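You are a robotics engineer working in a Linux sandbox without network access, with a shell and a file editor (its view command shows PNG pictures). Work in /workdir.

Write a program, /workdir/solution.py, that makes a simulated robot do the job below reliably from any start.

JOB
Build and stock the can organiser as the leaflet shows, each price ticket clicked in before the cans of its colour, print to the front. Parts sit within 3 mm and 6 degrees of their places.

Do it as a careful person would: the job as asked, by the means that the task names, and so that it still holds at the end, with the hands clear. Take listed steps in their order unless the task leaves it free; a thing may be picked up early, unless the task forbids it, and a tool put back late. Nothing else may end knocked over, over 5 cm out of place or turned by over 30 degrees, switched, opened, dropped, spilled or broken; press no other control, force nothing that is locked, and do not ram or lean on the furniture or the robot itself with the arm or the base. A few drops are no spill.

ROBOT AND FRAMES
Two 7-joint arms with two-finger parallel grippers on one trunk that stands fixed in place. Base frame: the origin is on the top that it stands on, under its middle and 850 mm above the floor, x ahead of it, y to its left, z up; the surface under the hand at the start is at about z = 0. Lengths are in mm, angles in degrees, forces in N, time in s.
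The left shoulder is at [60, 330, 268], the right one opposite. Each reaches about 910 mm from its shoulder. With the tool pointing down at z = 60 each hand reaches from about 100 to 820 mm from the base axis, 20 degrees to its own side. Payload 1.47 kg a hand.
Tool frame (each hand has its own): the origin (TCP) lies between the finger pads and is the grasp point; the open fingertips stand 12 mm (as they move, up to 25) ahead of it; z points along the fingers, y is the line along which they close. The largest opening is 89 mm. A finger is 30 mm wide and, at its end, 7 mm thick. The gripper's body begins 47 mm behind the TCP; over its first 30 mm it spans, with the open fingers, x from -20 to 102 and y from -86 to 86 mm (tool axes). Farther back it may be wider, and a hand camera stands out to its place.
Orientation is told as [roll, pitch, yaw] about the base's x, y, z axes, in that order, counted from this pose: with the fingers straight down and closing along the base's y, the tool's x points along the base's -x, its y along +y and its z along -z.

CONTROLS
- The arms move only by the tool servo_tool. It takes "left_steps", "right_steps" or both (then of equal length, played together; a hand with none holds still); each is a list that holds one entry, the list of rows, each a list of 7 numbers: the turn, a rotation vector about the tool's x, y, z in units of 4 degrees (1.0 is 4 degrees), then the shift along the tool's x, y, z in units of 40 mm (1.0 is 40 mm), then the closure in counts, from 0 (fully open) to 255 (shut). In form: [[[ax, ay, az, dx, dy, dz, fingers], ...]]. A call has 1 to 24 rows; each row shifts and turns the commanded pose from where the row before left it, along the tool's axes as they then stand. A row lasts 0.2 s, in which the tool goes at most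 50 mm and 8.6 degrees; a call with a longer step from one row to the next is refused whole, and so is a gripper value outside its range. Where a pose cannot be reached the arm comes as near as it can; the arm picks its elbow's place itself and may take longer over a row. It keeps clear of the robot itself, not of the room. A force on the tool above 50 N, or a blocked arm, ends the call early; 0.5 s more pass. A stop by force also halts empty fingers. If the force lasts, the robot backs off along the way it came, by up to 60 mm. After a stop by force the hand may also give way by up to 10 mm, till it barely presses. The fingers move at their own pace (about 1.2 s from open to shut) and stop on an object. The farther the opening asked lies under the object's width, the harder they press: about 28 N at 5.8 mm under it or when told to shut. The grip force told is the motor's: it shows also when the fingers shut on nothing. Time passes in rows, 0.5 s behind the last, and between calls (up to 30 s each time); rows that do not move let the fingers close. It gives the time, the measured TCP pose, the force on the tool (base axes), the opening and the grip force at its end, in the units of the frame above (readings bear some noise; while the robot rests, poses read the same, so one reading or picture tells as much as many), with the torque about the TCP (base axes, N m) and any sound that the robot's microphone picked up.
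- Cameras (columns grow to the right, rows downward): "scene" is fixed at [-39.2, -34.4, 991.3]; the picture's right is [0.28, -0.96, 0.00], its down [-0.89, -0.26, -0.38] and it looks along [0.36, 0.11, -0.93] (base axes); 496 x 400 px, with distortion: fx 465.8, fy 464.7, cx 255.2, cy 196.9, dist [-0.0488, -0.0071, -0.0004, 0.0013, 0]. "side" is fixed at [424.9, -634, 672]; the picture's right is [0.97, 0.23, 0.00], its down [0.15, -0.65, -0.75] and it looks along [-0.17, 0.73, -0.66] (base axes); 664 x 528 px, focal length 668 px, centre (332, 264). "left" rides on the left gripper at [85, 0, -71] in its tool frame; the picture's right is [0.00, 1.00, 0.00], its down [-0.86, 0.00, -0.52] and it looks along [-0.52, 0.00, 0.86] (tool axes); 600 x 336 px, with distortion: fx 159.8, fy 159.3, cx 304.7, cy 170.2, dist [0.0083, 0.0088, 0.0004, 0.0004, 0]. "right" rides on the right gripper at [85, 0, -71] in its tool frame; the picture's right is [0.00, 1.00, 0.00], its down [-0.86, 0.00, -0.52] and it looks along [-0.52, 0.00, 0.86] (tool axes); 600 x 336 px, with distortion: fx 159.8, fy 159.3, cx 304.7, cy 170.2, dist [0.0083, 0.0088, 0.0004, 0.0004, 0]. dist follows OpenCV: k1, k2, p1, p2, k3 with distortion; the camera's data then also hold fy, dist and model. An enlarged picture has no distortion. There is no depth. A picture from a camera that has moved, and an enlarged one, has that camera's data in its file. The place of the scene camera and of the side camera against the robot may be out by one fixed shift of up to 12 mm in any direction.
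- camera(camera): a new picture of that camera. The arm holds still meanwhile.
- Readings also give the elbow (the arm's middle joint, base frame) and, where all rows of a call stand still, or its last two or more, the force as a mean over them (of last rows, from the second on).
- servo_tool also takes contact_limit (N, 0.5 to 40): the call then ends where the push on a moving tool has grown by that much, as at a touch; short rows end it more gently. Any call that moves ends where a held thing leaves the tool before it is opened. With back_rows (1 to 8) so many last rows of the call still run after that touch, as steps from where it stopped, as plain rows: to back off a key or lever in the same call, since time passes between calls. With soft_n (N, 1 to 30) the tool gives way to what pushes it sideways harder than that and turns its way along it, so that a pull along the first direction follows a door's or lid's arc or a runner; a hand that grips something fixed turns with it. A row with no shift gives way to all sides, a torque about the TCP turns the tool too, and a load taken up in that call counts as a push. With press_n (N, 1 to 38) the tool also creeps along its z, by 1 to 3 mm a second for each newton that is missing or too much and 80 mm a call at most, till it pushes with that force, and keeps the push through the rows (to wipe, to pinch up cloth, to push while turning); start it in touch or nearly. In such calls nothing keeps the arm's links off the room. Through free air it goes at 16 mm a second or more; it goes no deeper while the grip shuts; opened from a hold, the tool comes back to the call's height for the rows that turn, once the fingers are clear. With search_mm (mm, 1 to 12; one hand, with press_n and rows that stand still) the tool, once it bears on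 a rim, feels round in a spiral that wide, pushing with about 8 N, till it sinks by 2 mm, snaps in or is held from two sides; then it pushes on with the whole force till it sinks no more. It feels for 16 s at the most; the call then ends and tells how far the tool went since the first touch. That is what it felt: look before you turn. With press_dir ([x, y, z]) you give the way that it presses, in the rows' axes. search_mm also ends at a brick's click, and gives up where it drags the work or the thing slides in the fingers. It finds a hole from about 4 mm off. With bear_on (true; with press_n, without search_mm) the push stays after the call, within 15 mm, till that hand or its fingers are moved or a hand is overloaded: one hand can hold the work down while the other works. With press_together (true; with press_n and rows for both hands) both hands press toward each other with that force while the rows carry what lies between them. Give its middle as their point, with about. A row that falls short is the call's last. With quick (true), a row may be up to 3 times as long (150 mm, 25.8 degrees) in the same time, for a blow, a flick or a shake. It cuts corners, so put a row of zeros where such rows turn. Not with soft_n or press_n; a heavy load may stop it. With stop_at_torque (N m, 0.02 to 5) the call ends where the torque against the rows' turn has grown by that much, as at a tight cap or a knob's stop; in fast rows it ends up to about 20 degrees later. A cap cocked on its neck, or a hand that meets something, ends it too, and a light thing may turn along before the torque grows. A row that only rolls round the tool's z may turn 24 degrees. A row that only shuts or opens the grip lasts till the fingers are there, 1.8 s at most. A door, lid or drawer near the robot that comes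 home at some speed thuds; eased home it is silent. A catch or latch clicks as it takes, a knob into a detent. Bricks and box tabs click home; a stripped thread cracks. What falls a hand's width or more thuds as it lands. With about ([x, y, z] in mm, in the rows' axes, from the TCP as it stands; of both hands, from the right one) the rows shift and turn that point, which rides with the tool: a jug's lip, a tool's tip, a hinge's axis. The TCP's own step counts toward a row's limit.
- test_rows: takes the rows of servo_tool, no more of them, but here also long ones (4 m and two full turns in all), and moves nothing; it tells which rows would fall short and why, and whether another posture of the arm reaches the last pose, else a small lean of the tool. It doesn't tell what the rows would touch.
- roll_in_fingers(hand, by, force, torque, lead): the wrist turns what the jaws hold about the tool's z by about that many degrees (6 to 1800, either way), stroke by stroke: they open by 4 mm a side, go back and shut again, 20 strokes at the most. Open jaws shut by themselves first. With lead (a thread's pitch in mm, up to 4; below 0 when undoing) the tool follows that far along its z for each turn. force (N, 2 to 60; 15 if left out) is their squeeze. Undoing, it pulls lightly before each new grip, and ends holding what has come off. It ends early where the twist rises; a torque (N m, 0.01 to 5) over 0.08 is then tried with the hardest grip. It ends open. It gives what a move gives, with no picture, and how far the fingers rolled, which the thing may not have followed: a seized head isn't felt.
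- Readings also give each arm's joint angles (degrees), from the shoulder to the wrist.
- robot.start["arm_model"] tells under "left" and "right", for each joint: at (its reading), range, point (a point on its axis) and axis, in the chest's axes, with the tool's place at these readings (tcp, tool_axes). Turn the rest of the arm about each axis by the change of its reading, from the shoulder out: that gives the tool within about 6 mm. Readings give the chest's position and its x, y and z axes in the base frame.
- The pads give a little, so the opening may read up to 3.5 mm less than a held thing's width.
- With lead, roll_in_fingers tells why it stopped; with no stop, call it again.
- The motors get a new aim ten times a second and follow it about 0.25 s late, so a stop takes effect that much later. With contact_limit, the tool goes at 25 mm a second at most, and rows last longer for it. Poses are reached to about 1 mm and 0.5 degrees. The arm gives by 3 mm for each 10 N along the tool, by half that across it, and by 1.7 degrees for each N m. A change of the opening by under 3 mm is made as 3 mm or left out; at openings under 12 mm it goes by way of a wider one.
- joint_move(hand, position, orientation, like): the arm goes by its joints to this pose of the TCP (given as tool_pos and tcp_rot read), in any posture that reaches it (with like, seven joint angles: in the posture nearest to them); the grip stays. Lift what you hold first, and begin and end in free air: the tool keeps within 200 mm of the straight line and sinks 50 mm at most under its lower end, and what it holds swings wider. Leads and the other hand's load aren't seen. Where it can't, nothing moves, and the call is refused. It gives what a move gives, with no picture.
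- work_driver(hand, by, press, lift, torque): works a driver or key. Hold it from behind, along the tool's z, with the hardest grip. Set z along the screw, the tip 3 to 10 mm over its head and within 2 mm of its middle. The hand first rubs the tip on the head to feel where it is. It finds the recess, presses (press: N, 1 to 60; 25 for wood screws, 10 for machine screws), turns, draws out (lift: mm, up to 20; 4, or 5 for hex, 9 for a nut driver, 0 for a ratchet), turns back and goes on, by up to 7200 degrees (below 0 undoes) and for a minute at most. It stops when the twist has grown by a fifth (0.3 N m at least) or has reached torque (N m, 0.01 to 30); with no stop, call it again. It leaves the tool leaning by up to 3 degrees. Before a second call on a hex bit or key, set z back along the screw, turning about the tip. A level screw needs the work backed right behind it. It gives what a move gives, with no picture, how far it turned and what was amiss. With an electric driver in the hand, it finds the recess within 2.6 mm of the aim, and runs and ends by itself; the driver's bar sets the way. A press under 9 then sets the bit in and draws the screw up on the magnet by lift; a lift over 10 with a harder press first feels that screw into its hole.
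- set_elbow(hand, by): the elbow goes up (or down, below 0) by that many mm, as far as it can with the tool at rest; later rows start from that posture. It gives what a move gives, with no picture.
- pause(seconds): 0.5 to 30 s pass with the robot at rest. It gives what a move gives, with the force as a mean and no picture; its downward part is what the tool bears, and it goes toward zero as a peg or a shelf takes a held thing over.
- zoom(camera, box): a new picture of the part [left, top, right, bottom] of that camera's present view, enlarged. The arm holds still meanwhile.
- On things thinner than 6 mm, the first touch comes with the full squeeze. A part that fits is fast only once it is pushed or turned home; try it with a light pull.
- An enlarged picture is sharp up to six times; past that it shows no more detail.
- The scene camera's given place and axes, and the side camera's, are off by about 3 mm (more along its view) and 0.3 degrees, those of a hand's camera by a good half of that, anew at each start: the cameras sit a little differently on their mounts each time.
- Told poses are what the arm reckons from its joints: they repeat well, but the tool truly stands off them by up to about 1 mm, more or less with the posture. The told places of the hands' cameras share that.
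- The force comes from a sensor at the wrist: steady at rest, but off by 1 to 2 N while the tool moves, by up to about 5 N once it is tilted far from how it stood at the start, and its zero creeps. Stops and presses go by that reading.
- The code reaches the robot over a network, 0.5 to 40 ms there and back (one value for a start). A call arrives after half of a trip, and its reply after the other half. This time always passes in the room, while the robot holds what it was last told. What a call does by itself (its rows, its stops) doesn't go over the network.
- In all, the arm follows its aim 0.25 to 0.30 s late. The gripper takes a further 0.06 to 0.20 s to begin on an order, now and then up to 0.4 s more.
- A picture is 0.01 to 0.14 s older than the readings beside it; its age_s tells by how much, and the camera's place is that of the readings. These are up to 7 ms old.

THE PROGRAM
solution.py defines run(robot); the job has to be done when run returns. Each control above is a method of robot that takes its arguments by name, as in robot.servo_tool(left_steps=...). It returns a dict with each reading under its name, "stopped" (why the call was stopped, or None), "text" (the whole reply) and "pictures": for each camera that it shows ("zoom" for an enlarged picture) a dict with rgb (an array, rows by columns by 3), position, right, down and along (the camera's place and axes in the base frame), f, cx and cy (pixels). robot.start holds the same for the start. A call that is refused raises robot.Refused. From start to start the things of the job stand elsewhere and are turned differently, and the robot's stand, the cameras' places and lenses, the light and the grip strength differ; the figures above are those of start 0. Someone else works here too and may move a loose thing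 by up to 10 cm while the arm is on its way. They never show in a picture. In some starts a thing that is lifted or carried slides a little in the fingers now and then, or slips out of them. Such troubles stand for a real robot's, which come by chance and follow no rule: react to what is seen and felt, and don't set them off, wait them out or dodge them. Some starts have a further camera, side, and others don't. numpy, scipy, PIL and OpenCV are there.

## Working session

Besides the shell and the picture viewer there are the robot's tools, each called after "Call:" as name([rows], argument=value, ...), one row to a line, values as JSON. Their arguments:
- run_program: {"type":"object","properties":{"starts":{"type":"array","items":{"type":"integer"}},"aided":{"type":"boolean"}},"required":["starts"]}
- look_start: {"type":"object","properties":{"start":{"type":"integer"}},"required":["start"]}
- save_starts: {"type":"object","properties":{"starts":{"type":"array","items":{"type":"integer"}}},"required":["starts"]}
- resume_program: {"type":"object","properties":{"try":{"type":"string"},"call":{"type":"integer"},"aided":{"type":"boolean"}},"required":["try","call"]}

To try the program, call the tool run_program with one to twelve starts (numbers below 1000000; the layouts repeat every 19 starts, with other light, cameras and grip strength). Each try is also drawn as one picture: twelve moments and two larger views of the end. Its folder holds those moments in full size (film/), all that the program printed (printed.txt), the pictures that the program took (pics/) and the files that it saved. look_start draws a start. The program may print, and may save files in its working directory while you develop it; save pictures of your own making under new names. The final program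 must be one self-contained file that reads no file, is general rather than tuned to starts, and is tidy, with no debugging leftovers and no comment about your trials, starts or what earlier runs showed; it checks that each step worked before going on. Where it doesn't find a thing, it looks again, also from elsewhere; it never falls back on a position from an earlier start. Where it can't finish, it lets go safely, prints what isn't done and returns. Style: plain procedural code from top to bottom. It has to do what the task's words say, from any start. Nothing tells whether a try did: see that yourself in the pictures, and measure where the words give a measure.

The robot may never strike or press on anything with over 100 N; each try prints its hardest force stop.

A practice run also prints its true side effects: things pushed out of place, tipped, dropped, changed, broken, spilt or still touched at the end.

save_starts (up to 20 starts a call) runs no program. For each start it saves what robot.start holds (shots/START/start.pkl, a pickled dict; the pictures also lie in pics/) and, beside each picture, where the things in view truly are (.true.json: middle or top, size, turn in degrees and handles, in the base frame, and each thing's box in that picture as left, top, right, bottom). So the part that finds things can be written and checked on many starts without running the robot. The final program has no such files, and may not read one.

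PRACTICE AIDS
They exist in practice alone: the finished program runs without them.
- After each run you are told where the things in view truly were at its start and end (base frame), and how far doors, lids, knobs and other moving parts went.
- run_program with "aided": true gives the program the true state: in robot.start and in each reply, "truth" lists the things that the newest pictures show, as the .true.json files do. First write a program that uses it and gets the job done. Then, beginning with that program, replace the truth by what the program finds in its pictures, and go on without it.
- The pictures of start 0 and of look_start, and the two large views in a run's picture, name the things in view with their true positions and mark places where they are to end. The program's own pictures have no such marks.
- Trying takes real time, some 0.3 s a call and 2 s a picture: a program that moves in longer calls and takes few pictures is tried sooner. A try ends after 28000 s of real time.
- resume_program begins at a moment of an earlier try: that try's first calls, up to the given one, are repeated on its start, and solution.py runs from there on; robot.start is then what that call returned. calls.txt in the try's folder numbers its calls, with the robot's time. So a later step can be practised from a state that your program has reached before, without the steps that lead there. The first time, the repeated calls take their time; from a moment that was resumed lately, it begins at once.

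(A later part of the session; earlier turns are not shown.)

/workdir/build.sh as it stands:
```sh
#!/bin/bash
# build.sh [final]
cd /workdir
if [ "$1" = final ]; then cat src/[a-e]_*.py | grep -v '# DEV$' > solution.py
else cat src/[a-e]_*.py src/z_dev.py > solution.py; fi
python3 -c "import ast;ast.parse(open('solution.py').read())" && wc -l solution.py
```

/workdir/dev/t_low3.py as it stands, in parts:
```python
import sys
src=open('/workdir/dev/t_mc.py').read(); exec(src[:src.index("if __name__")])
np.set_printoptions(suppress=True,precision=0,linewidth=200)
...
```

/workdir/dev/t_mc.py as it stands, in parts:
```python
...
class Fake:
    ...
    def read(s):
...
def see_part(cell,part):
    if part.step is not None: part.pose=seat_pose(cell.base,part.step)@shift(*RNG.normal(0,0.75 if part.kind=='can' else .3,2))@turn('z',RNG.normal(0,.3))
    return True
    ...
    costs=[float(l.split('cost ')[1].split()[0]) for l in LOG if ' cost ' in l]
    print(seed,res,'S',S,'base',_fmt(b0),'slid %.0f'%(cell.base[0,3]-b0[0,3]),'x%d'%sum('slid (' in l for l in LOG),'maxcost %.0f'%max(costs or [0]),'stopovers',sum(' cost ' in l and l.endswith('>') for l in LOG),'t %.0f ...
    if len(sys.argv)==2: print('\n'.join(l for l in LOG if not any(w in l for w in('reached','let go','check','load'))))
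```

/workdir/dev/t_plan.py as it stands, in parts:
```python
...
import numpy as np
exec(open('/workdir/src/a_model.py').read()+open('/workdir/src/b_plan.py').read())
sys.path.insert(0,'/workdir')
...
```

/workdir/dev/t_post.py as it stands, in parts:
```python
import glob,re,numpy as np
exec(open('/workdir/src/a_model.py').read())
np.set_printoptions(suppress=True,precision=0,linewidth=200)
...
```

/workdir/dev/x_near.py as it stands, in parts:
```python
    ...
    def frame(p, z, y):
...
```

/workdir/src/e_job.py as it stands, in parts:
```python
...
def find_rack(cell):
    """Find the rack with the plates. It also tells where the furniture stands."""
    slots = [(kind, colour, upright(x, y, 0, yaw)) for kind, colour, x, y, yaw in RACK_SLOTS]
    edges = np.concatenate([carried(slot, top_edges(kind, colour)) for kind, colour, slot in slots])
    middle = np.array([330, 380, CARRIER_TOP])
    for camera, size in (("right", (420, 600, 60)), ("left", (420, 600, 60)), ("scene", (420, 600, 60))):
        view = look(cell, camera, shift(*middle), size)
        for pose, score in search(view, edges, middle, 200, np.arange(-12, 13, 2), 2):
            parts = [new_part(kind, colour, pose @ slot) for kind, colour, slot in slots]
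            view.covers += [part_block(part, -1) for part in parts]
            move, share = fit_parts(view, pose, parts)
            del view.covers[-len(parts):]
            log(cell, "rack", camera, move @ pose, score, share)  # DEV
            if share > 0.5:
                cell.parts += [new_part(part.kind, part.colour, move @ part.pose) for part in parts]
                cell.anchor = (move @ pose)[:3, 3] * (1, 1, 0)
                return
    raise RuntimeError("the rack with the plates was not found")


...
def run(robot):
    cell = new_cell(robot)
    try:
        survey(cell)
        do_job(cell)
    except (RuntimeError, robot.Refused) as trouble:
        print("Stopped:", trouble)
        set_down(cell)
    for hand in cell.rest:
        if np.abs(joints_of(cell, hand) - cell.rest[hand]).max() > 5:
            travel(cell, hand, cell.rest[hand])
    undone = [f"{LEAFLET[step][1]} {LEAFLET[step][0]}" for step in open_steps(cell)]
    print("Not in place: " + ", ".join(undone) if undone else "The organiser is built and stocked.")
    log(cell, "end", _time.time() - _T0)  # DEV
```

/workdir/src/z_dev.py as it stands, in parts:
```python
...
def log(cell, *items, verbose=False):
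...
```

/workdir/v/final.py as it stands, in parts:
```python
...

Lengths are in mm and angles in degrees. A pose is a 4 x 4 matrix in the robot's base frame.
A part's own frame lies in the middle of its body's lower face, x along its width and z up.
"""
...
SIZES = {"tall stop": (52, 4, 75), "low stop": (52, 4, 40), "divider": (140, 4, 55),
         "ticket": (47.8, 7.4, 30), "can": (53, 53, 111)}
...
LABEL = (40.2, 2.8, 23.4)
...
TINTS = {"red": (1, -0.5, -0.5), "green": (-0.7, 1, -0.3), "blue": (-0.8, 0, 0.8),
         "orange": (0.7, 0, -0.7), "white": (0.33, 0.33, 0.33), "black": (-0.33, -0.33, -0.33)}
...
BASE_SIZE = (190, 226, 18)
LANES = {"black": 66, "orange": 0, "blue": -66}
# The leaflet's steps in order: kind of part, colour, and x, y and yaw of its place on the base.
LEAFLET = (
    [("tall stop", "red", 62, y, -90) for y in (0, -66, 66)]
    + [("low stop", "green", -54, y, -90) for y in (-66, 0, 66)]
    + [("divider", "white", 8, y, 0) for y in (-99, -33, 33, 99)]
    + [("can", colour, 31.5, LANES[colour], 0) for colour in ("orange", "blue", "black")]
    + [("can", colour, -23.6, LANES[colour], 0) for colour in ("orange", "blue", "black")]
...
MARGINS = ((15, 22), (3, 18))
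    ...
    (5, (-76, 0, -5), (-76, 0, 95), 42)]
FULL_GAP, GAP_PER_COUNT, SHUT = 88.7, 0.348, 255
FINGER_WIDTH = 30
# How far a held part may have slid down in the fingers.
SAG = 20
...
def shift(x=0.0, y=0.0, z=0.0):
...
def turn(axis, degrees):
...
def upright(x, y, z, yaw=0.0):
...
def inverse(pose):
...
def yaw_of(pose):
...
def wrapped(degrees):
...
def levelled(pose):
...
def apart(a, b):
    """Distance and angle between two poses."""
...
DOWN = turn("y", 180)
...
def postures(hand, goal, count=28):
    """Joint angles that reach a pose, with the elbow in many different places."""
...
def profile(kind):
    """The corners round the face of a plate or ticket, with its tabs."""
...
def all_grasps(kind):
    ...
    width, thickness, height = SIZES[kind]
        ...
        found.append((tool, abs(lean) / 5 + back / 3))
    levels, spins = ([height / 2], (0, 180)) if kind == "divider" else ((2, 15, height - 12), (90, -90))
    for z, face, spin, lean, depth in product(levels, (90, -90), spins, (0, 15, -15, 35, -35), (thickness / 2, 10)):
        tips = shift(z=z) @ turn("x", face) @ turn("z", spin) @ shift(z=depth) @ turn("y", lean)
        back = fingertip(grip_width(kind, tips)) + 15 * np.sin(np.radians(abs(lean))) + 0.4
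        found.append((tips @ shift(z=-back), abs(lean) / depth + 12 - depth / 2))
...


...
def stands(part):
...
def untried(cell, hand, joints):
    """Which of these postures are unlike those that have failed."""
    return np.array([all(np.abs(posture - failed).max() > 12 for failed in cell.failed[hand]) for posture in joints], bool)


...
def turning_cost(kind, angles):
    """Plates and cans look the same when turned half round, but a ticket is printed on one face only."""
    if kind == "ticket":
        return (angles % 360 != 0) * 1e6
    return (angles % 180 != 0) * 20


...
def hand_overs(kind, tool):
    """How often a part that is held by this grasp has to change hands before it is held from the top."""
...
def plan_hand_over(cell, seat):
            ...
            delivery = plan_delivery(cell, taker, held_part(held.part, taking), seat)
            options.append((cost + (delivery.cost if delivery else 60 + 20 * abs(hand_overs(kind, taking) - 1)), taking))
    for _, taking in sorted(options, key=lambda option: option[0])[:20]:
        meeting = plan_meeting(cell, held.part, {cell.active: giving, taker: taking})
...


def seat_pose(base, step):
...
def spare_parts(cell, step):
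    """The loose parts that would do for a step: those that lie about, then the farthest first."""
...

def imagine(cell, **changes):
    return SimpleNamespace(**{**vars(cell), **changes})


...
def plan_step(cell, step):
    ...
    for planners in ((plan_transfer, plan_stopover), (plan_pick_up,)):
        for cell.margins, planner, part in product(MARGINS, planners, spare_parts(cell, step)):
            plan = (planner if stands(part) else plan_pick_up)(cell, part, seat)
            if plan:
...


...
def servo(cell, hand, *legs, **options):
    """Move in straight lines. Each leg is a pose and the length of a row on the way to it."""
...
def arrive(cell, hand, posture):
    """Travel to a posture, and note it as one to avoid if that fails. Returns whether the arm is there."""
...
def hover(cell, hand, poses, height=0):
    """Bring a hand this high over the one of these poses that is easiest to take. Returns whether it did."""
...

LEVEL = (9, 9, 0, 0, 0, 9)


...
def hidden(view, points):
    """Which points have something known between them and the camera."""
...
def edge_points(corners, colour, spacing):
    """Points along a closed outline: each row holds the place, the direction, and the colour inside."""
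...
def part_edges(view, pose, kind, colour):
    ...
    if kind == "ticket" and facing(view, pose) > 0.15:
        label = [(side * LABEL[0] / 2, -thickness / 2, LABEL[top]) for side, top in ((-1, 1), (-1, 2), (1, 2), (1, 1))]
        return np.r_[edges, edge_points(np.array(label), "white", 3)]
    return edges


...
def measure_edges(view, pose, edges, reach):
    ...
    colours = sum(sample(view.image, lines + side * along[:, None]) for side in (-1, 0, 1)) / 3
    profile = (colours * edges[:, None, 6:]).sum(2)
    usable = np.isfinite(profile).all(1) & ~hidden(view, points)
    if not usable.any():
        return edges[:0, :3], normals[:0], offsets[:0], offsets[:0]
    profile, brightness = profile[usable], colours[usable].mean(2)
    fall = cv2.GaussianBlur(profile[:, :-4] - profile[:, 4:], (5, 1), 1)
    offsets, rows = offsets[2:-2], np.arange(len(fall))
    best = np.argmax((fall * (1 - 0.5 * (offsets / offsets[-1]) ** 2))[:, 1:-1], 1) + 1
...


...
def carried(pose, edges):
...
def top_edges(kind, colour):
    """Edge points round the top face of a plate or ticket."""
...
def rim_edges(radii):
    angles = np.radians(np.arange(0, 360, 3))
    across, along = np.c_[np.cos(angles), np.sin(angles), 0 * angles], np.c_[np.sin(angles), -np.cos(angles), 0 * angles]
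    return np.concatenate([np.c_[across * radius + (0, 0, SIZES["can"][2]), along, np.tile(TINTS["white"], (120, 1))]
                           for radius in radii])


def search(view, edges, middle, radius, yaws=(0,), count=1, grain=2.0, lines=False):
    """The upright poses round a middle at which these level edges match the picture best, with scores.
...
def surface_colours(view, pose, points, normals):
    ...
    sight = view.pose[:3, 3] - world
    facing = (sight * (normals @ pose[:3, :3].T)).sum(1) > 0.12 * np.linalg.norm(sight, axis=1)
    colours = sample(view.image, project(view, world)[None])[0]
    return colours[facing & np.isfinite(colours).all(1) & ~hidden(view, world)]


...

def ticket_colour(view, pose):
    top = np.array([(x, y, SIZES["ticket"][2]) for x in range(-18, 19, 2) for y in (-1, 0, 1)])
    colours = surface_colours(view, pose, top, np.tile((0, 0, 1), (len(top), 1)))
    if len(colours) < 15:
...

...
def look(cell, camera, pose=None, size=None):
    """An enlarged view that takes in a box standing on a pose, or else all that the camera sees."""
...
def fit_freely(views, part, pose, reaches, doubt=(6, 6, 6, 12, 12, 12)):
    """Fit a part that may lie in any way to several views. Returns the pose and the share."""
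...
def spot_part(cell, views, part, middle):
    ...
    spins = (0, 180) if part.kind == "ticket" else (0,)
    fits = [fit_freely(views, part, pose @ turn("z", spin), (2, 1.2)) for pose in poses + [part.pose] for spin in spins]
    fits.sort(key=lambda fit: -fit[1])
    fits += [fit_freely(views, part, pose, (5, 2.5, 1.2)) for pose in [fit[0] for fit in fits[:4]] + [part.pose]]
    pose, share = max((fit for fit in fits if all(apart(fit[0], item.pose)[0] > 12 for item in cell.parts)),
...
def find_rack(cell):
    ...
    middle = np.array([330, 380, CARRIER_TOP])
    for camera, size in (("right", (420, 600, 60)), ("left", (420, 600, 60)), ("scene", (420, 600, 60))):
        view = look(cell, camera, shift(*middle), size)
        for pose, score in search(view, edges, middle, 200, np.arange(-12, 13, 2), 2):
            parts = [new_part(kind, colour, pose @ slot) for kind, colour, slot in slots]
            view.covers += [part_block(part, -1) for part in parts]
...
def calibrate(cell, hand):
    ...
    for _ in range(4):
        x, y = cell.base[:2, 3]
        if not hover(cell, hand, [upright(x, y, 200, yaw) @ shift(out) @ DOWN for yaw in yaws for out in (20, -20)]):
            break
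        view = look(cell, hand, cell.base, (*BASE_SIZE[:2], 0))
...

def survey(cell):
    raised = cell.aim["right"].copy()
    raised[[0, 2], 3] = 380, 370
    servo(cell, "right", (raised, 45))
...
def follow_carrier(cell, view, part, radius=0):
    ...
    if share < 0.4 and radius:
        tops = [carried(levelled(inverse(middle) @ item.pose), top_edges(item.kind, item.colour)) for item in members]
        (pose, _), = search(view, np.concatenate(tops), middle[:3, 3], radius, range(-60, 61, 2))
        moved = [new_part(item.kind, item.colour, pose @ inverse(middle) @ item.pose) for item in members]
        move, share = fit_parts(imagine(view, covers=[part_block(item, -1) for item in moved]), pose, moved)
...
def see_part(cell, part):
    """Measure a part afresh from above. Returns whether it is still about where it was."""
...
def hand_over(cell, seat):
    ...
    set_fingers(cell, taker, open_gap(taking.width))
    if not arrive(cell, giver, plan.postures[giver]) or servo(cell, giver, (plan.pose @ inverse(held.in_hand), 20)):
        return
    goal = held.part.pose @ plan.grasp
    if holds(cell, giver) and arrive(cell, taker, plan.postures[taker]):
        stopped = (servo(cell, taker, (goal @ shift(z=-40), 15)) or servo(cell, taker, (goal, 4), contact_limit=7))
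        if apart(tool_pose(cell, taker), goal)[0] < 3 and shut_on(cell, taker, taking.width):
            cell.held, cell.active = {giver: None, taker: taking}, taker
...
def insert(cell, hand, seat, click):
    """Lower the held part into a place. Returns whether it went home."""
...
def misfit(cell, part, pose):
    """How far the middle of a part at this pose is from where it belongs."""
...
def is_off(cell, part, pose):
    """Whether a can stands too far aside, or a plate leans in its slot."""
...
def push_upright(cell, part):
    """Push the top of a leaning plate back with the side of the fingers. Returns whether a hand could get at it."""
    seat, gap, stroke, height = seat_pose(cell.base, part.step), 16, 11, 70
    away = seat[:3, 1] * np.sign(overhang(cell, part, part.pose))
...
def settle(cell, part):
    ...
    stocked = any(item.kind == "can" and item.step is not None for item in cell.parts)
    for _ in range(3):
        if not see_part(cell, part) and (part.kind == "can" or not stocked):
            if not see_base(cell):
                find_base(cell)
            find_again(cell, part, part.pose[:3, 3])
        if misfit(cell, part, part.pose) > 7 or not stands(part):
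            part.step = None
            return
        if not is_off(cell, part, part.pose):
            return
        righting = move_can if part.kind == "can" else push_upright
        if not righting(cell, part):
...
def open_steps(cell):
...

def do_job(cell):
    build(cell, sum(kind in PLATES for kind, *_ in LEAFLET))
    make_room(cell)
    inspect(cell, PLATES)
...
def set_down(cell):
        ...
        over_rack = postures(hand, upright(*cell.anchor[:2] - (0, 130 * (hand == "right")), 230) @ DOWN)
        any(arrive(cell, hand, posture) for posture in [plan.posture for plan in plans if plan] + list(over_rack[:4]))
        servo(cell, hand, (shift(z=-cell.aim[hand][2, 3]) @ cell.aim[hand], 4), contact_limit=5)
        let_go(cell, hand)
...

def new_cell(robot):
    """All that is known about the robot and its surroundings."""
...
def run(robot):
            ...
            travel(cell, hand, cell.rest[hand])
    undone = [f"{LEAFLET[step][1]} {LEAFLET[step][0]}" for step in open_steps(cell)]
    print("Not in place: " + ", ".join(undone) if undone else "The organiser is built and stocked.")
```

```bash
cd /workdir && grep -l "PRINT FLIPPED" runs/*/log.txt; grep -h "OUT OF ITS PLACE" runs/02[0-9]*/log.txt | wc -l; python3 - <<'EOF'
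def sub(p,*pairs):
    s=open(p).read()
    for a,b in zip(pairs[::2],pairs[1::2]):
        assert s.count(a)==1,(p,s.count(a),a)
        s=s.replace(a,b)
    open(p,'w').write(s)

sub('src/a_model.py',
'''Lengths are in mm and angles in degrees. A pose is a 4 x 4 matrix in the robot's base frame.
''','''The hand cameras find the rack, the base, the cans and the tickets by fitting their outlines. Then the
leaflet's steps are done in order: each part is measured, gripped, carried, put in by feel and checked.
Parts that slip out are looked for and picked up again; parts that lean or stand aside are righted.

Lengths are in mm and angles in degrees. A pose is a 4 x 4 matrix in the robot's base frame.
''',
'''FULL_GAP, GAP_PER_COUNT, SHUT = 88.7, 0.348, 255
FINGER_WIDTH = 30
''','''
# The grippers.
FULL_GAP, GAP_PER_COUNT, SHUT = 88.7, 0.348, 255
FINGER_WIDTH = 30
''',
'''LANES = {"black": 66, "orange": 0, "blue": -66}
''','''LANES = {"black": 66, "orange": 0, "blue": -66}
TOLERANCE = 3
''')

sub('src/b_plan.py',
'''    levels, spins = ([height / 2], (0, 180)) if kind == "divider" else ((2, 15, height - 12), (90, -90))
    for z, face, spin, lean, depth in product(levels, (90, -90), spins, (0, 15, -15, 35, -35), (thickness / 2, 10)):
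''','''    levels, spins = ([height / 2], (0, 180)) if kind == "divider" else ((2, 15, height - 12), (90, -90))
    depths = (thickness / 2, 10)
    for z, face, spin, lean, depth in product(levels, (90, -90), spins, (0, 15, -15, 35, -35), depths):
''',
'''    return np.array([all(np.abs(posture - failed).max() > 12 for failed in cell.failed[hand]) for posture in joints], bool)
''','''    failed = np.reshape(cell.failed[hand], (-1, 7))
    return (np.abs(joints[:, None] - failed).max(2) > 12).all(1)
''',
'''            options.append((cost + (delivery.cost if delivery else 60 + 20 * abs(hand_overs(kind, taking) - 1)), taking))
''','''            cost += delivery.cost if delivery else 60 + 20 * abs(hand_overs(kind, taking) - 1)
            options.append((cost, taking))
''',
'''    """Plates and cans look the same when turned half round, but a ticket is printed on one face only."""
    if kind == "ticket":
        return (angles % 360 != 0) * 1e6
    return (angles % 180 != 0) * 20
''','''    """A ticket has to face the front, a can had better, and a plate is the same on both faces."""
    half_round, otherwise = {"ticket": (1e6, 1e6), "can": (10, 20)}.get(kind, (0, 1e6))
    return np.select([angles % 360 == 0, angles % 180 == 0], [0, half_round], otherwise)
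''',
'''def imagine(cell, **changes):
    return SimpleNamespace(**{**vars(cell), **changes})
''','''def imagine(record, **changes):
    return SimpleNamespace(**{**vars(record), **changes})
''',
'''        for cell.margins, planner, part in product(MARGINS, planners, spare_parts(cell, step)):
            plan =''','''        for margins, planner, part in product(MARGINS, planners, spare_parts(cell, step)):
            cell.margins = margins
            plan =''')

sub('src/d_see.py',
'''        label = [(side * LABEL[0] / 2, -thickness / 2, LABEL[top]) for side, top in ((-1, 1), (-1, 2), (1, 2), (1, 1))]
        return np.r_[edges, edge_points(np.array(label), "white", 3)]
''','''        half, low, high = LABEL[0] / 2, LABEL[1], LABEL[2]
        label = np.insert([(-half, low), (-half, high), (half, high), (half, low)], 1, -thickness / 2, axis=1)
        return np.r_[edges, edge_points(label, "white", 3)]
''',
'''    profile = (colours * edges[:, None, 6:]).sum(2)
    usable = np.isfinite(profile).all(1)''','''    tint = (colours * edges[:, None, 6:]).sum(2)
    usable = np.isfinite(tint).all(1)''',
'''    profile, brightness = profile[usable], colours[usable].mean(2)
    fall = cv2.GaussianBlur(profile[:, :-4] - profile[:, 4:], (5, 1), 1)
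''','''    tint, brightness = tint[usable], colours[usable].mean(2)
    fall = cv2.GaussianBlur(tint[:, :-4] - tint[:, 4:], (5, 1), 1)
''',
'''    angles = np.radians(np.arange(0, 360, 3))
    across, along = np.c_[np.cos(angles), np.sin(angles), 0 * angles], np.c_[np.sin(angles), -np.cos(angles), 0 * angles]
    return np.concatenate([np.c_[across * radius + (0, 0, SIZES["can"][2]), along, np.tile(TINTS["white"], (120, 1))]
                           for radius in radii])
''','''    """Edge points on circles round the lid of a can."""
    return np.array([(radius * np.cos(angle), radius * np.sin(angle), SIZES["can"][2],
                      np.sin(angle), -np.cos(angle), 0, *TINTS["white"])
                     for radius in radii for angle in np.radians(np.arange(0, 360, 3))])
''',
'''    facing = (sight * (normals''','''    in_front = (sight * (normals''',
'''    return colours[facing & np.isfinite''','''    return colours[in_front & np.isfinite''',
'''def ticket_colour(view, pose):
''','''def ticket_colour(view, pose):
    """The colour of a ticket's top, or None if that is hidden."""
''',
'''    fits = [fit_freely(views, part, pose @ turn("z", spin), (2, 1.2)) for pose in poses + [part.pose] for spin in spins]
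''','''    fits = [fit_freely(views, part, pose @ turn("z", spin), (2, 1.2))
            for pose in poses + [part.pose] for spin in spins]
''',
'''LEVEL = (9, 9, 0, 0, 0, 9)
''','''# How far a thing that stands level may be out, along and about its own axes.
LEVEL = (9, 9, 0, 0, 0, 9)
''')

sub('src/e_job.py',
'''    for camera, size in (("right", (420, 600, 60)), ("left", (420, 600, 60)), ("scene", (420, 600, 60))):
        view = look(cell, camera, shift(*middle), size)
        for pose, score in search(view, edges, middle, 200, np.arange(-12, 13, 2), 2):
''','''    for camera in ("right", "left", "scene"):
        view = look(cell, camera, shift(*middle), (420, 600, 60))
        for pose, _ in search(view, edges, middle, 200, np.arange(-12, 13, 2), 2):
''',
'move @ pose, score, share)  # DEV','move @ pose, share)  # DEV',
'''        x, y = cell.base[:2, 3]
        if not hover(cell, hand, [upright(x, y, 200, yaw) @ shift(out) @ DOWN for yaw in yaws for out in (20, -20)]):
''','''        poses = [upright(*cell.base[:2, 3], 200, yaw) @ shift(out) @ DOWN for yaw in yaws for out in (20, -20)]
        if not hover(cell, hand, poses):
''',
'''        tops = [carried(levelled(inverse(middle) @ item.pose), top_edges(item.kind, item.colour)) for item in members]
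''','''        tops = [carried(levelled(inverse(middle) @ item.pose), top_edges(item.kind, item.colour))
                for item in members]
''',
'''def survey(cell):
''','''def survey(cell):
    """Find all the things of the job, and calibrate both hand cameras."""
''',
'''    if not arrive(cell, giver, plan.postures[giver]) or servo(cell, giver, (plan.pose @ inverse(held.in_hand), 20)):
        return
''','''    offered = plan.pose @ inverse(held.in_hand)
    if not arrive(cell, giver, plan.postures[giver]) or servo(cell, giver, (offered, 20)):
        return
''',
'''        stopped = (servo(cell, taker, (goal @ shift(z=-40), 15)) or servo(cell, taker, (goal, 4), contact_limit=7))
        log(cell, "  taker", stopped, (inverse''','''        if not servo(cell, taker, (goal @ shift(z=-40), 15)):
            servo(cell, taker, (goal, 4), contact_limit=7)
        log(cell, "  taker", (inverse''',
'''    """Push the top of a leaning plate back with the side of the fingers. Returns whether a hand could get at it."""
''','''    """Push a leaning plate upright with the side of the fingers. Returns whether a hand could get at it."""
''',
'''    for _ in range(3):
        if not see_part(cell, part) and (part.kind == "can" or not stocked):
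''','''    for tries_left in (3, 2, 1, 0):
        # Once there are cans, they may hide a plate or a ticket.
        if not see_part(cell, part) and (part.kind == "can" or not stocked):
''',
'''        if misfit(cell, part, part.pose) > 7 or not stands(part):
''','''        backwards = part.kind == "ticket" and apart(part.pose, seat_pose(cell.base, part.step))[1] > 90
        if misfit(cell, part, part.pose) > 7 or backwards or not stands(part):
''',
'''        if not is_off(cell, part, part.pose):
            return
''','''        if not tries_left or not is_off(cell, part, part.pose):
            return
''',
'''def do_job(cell):
''','''def do_job(cell):
    """Put the plates in and look them over, then the same with the cans and tickets."""
''',
'''        any(arrive(cell, hand, posture) for posture in [plan.posture for plan in plans if plan] + list(over_rack[:4]))
''','''        for posture in [plan.posture for plan in plans if plan] + list(over_rack[:4]):
            if arrive(cell, hand, posture):
                break
''',
'''    undone = [f"{LEAFLET[step][1]} {LEAFLET[step][0]}" for step in open_steps(cell)]
    print("Not in place: " + ", ".join(undone) if undone else "The organiser is built and stocked.")
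''','''    report(cell)
''',
'''def new_cell(robot):''','''def report(cell):
    crooked = [part.step for part in cell.parts
               if part.step is not None and misfit(cell, part, part.pose) > TOLERANCE]
    undone = [f"{LEAFLET[step][1]} {LEAFLET[step][0]}" for step in sorted(open_steps(cell) + crooked)]
    print("Not in place: " + ", ".join(undone) if undone else "The organiser is built and stocked.")


def new_cell(robot):''')
EOF
cat src/[a-e]_*.py | grep -v '# DEV$' > v/final.py; python3 dev/lint.py v/final.py 115; grep -n "turning_cost" src/*.py
```

```text
2
unused top []
unused in search {'score'}
undefined []
long []
lines 2042 functions 166
no doc ['run']
src/b_plan.py:200:def turning_cost(kind, angles):
src/b_plan.py:226:            cost = (effort + turning_cost(part.kind, picks[:, None, 0] - puts[:, 0])
src/b_plan.py:244:    cost = puts[:, 8] + turning_cost(kind, puts[:, 0]) + travel_time(joints_of(cell, hand), puts[:, 1:8])
```

```bash
cd /workdir && export OMP_NUM_THREADS=1 OPENBLAS_NUM_THREADS=1; python3 - <<'EOF'
p='src/e_job.py'; s=open(p).read()
s=s.replace('''    except (RuntimeError, robot.Refused) as trouble:
''','''    except Exception as trouble:
        log(cell, "TROUBLE", __import__("traceback").format_exc())  # DEV
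''')
open(p,'w').write(s)
p='dev/t_mc.py'; s=open(p).read()
s=s.replace("""    if part.step is not None: part.pose=seat_pose(cell.base,part.step)@shift""","""    if part.step is not None and part.kind=='can' and not hasattr(part,'y0'): part.y0=round(float(wrapped(yaw_of(part.pose)-yaw_of(cell.base))))
    if part.step is not None: part.pose=seat_pose(cell.base,part.step)@shift""")
s=s.replace("notes[:4],flush","[p.y0 for p in cell.parts if getattr(p,'y0',0)],notes[:4],flush")
open(p,'w').write(s)
EOF
./build.sh; (timeout 560 python3 dev/t_mc.py 1995 2005 > v/mc_a.txt & timeout 560 python3 dev/t_mc.py 2005 2014 > v/mc_b.txt; wait); cut -c1-200 v/mc_a.txt v/mc_b.txt
```

```text
2140 solution.py
1995 ok S 0 base <288.1 53.6 18.0|0.6> slid 0 x0 maxcost 30 stopovers 1 t 451 cpu 42 [] []
1996 ok S 1 base <269.5 56.9 18.0|-4.0> slid 0 x0 maxcost 27 stopovers 1 t 460 cpu 35 [] []
1997 ok S 2 base <254.6 70.0 18.0|-94.7> slid 0 x0 maxcost 18 stopovers 1 t 481 cpu 30 [] []
1998 ok S 3 base <285.2 250.8 18.0|1.8> slid 46 x1 maxcost 19 stopovers 0 t 425 cpu 18 [] []
1999 ok S 4 base <258.5 263.9 18.0|1.6> slid 71 x1 maxcost 20 stopovers 0 t 440 cpu 19 [] []
2000 ok S 5 base <242.2 96.4 18.0|6.0> slid 0 x0 maxcost 17 stopovers 0 t 433 cpu 17 [] []
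2001 ok S 6 base <327.4 257.9 18.0|-4.0> slid 26 x1 maxcost 16 stopovers 0 t 432 cpu 19 [] []
2002 ok S 7 base <319.4 108.3 18.0|2.8> slid 0 x0 maxcost 20 stopovers 0 t 431 cpu 21 [] []
2003 ok S 8 base <253.1 265.7 18.0|2.8> slid 71 x1 maxcost 23 stopovers 0 t 441 cpu 22 [] []
2004 ok S 9 base <271.7 148.3 18.0|-2.9> slid 0 x0 maxcost 30 stopovers 0 t 434 cpu 62 [] []
2005 ok S 10 base <296.2 210.1 18.0|-2.8> slid 26 x1 maxcost 18 stopovers 0 t 439 cpu 19 [] []
2006 ok S 11 base <330.3 108.4 18.0|-3.4> slid 0 x0 maxcost 17 stopovers 0 t 430 cpu 18 [] []
2007 ok S 12 base <324.2 222.9 18.0|93.3> slid -26 x1 maxcost 15 stopovers 0 t 456 cpu 31 [] []
2008 ok S 13 base <257.5 235.0 18.0|97.8> slid 0 x0 maxcost 18 stopovers 0 t 430 cpu 24 [-180] []
2009 ok S 14 base <334.3 102.4 18.0|-0.5> slid 0 x0 maxcost 35 stopovers 0 t 443 cpu 34 [] []
2010 ok S 15 base <355.3 262.9 18.0|-1.3> slid 0 x0 maxcost 14 stopovers 0 t 401 cpu 22 [] []
2011 ok S 16 base <272.2 242.9 18.0|88.3> slid 0 x0 maxcost 17 stopovers 0 t 462 cpu 25 [] []
2012 ok S 17 base <283.3 252.3 18.0|-0.3> slid 46 x1 maxcost 19 stopovers 0 t 434 cpu 19 [] []
2013 ok S 18 base <228.5 40.1 18.0|-102.9> slid 0 x0 maxcost 23 stopovers 1 t 487 cpu 32 [] []
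```

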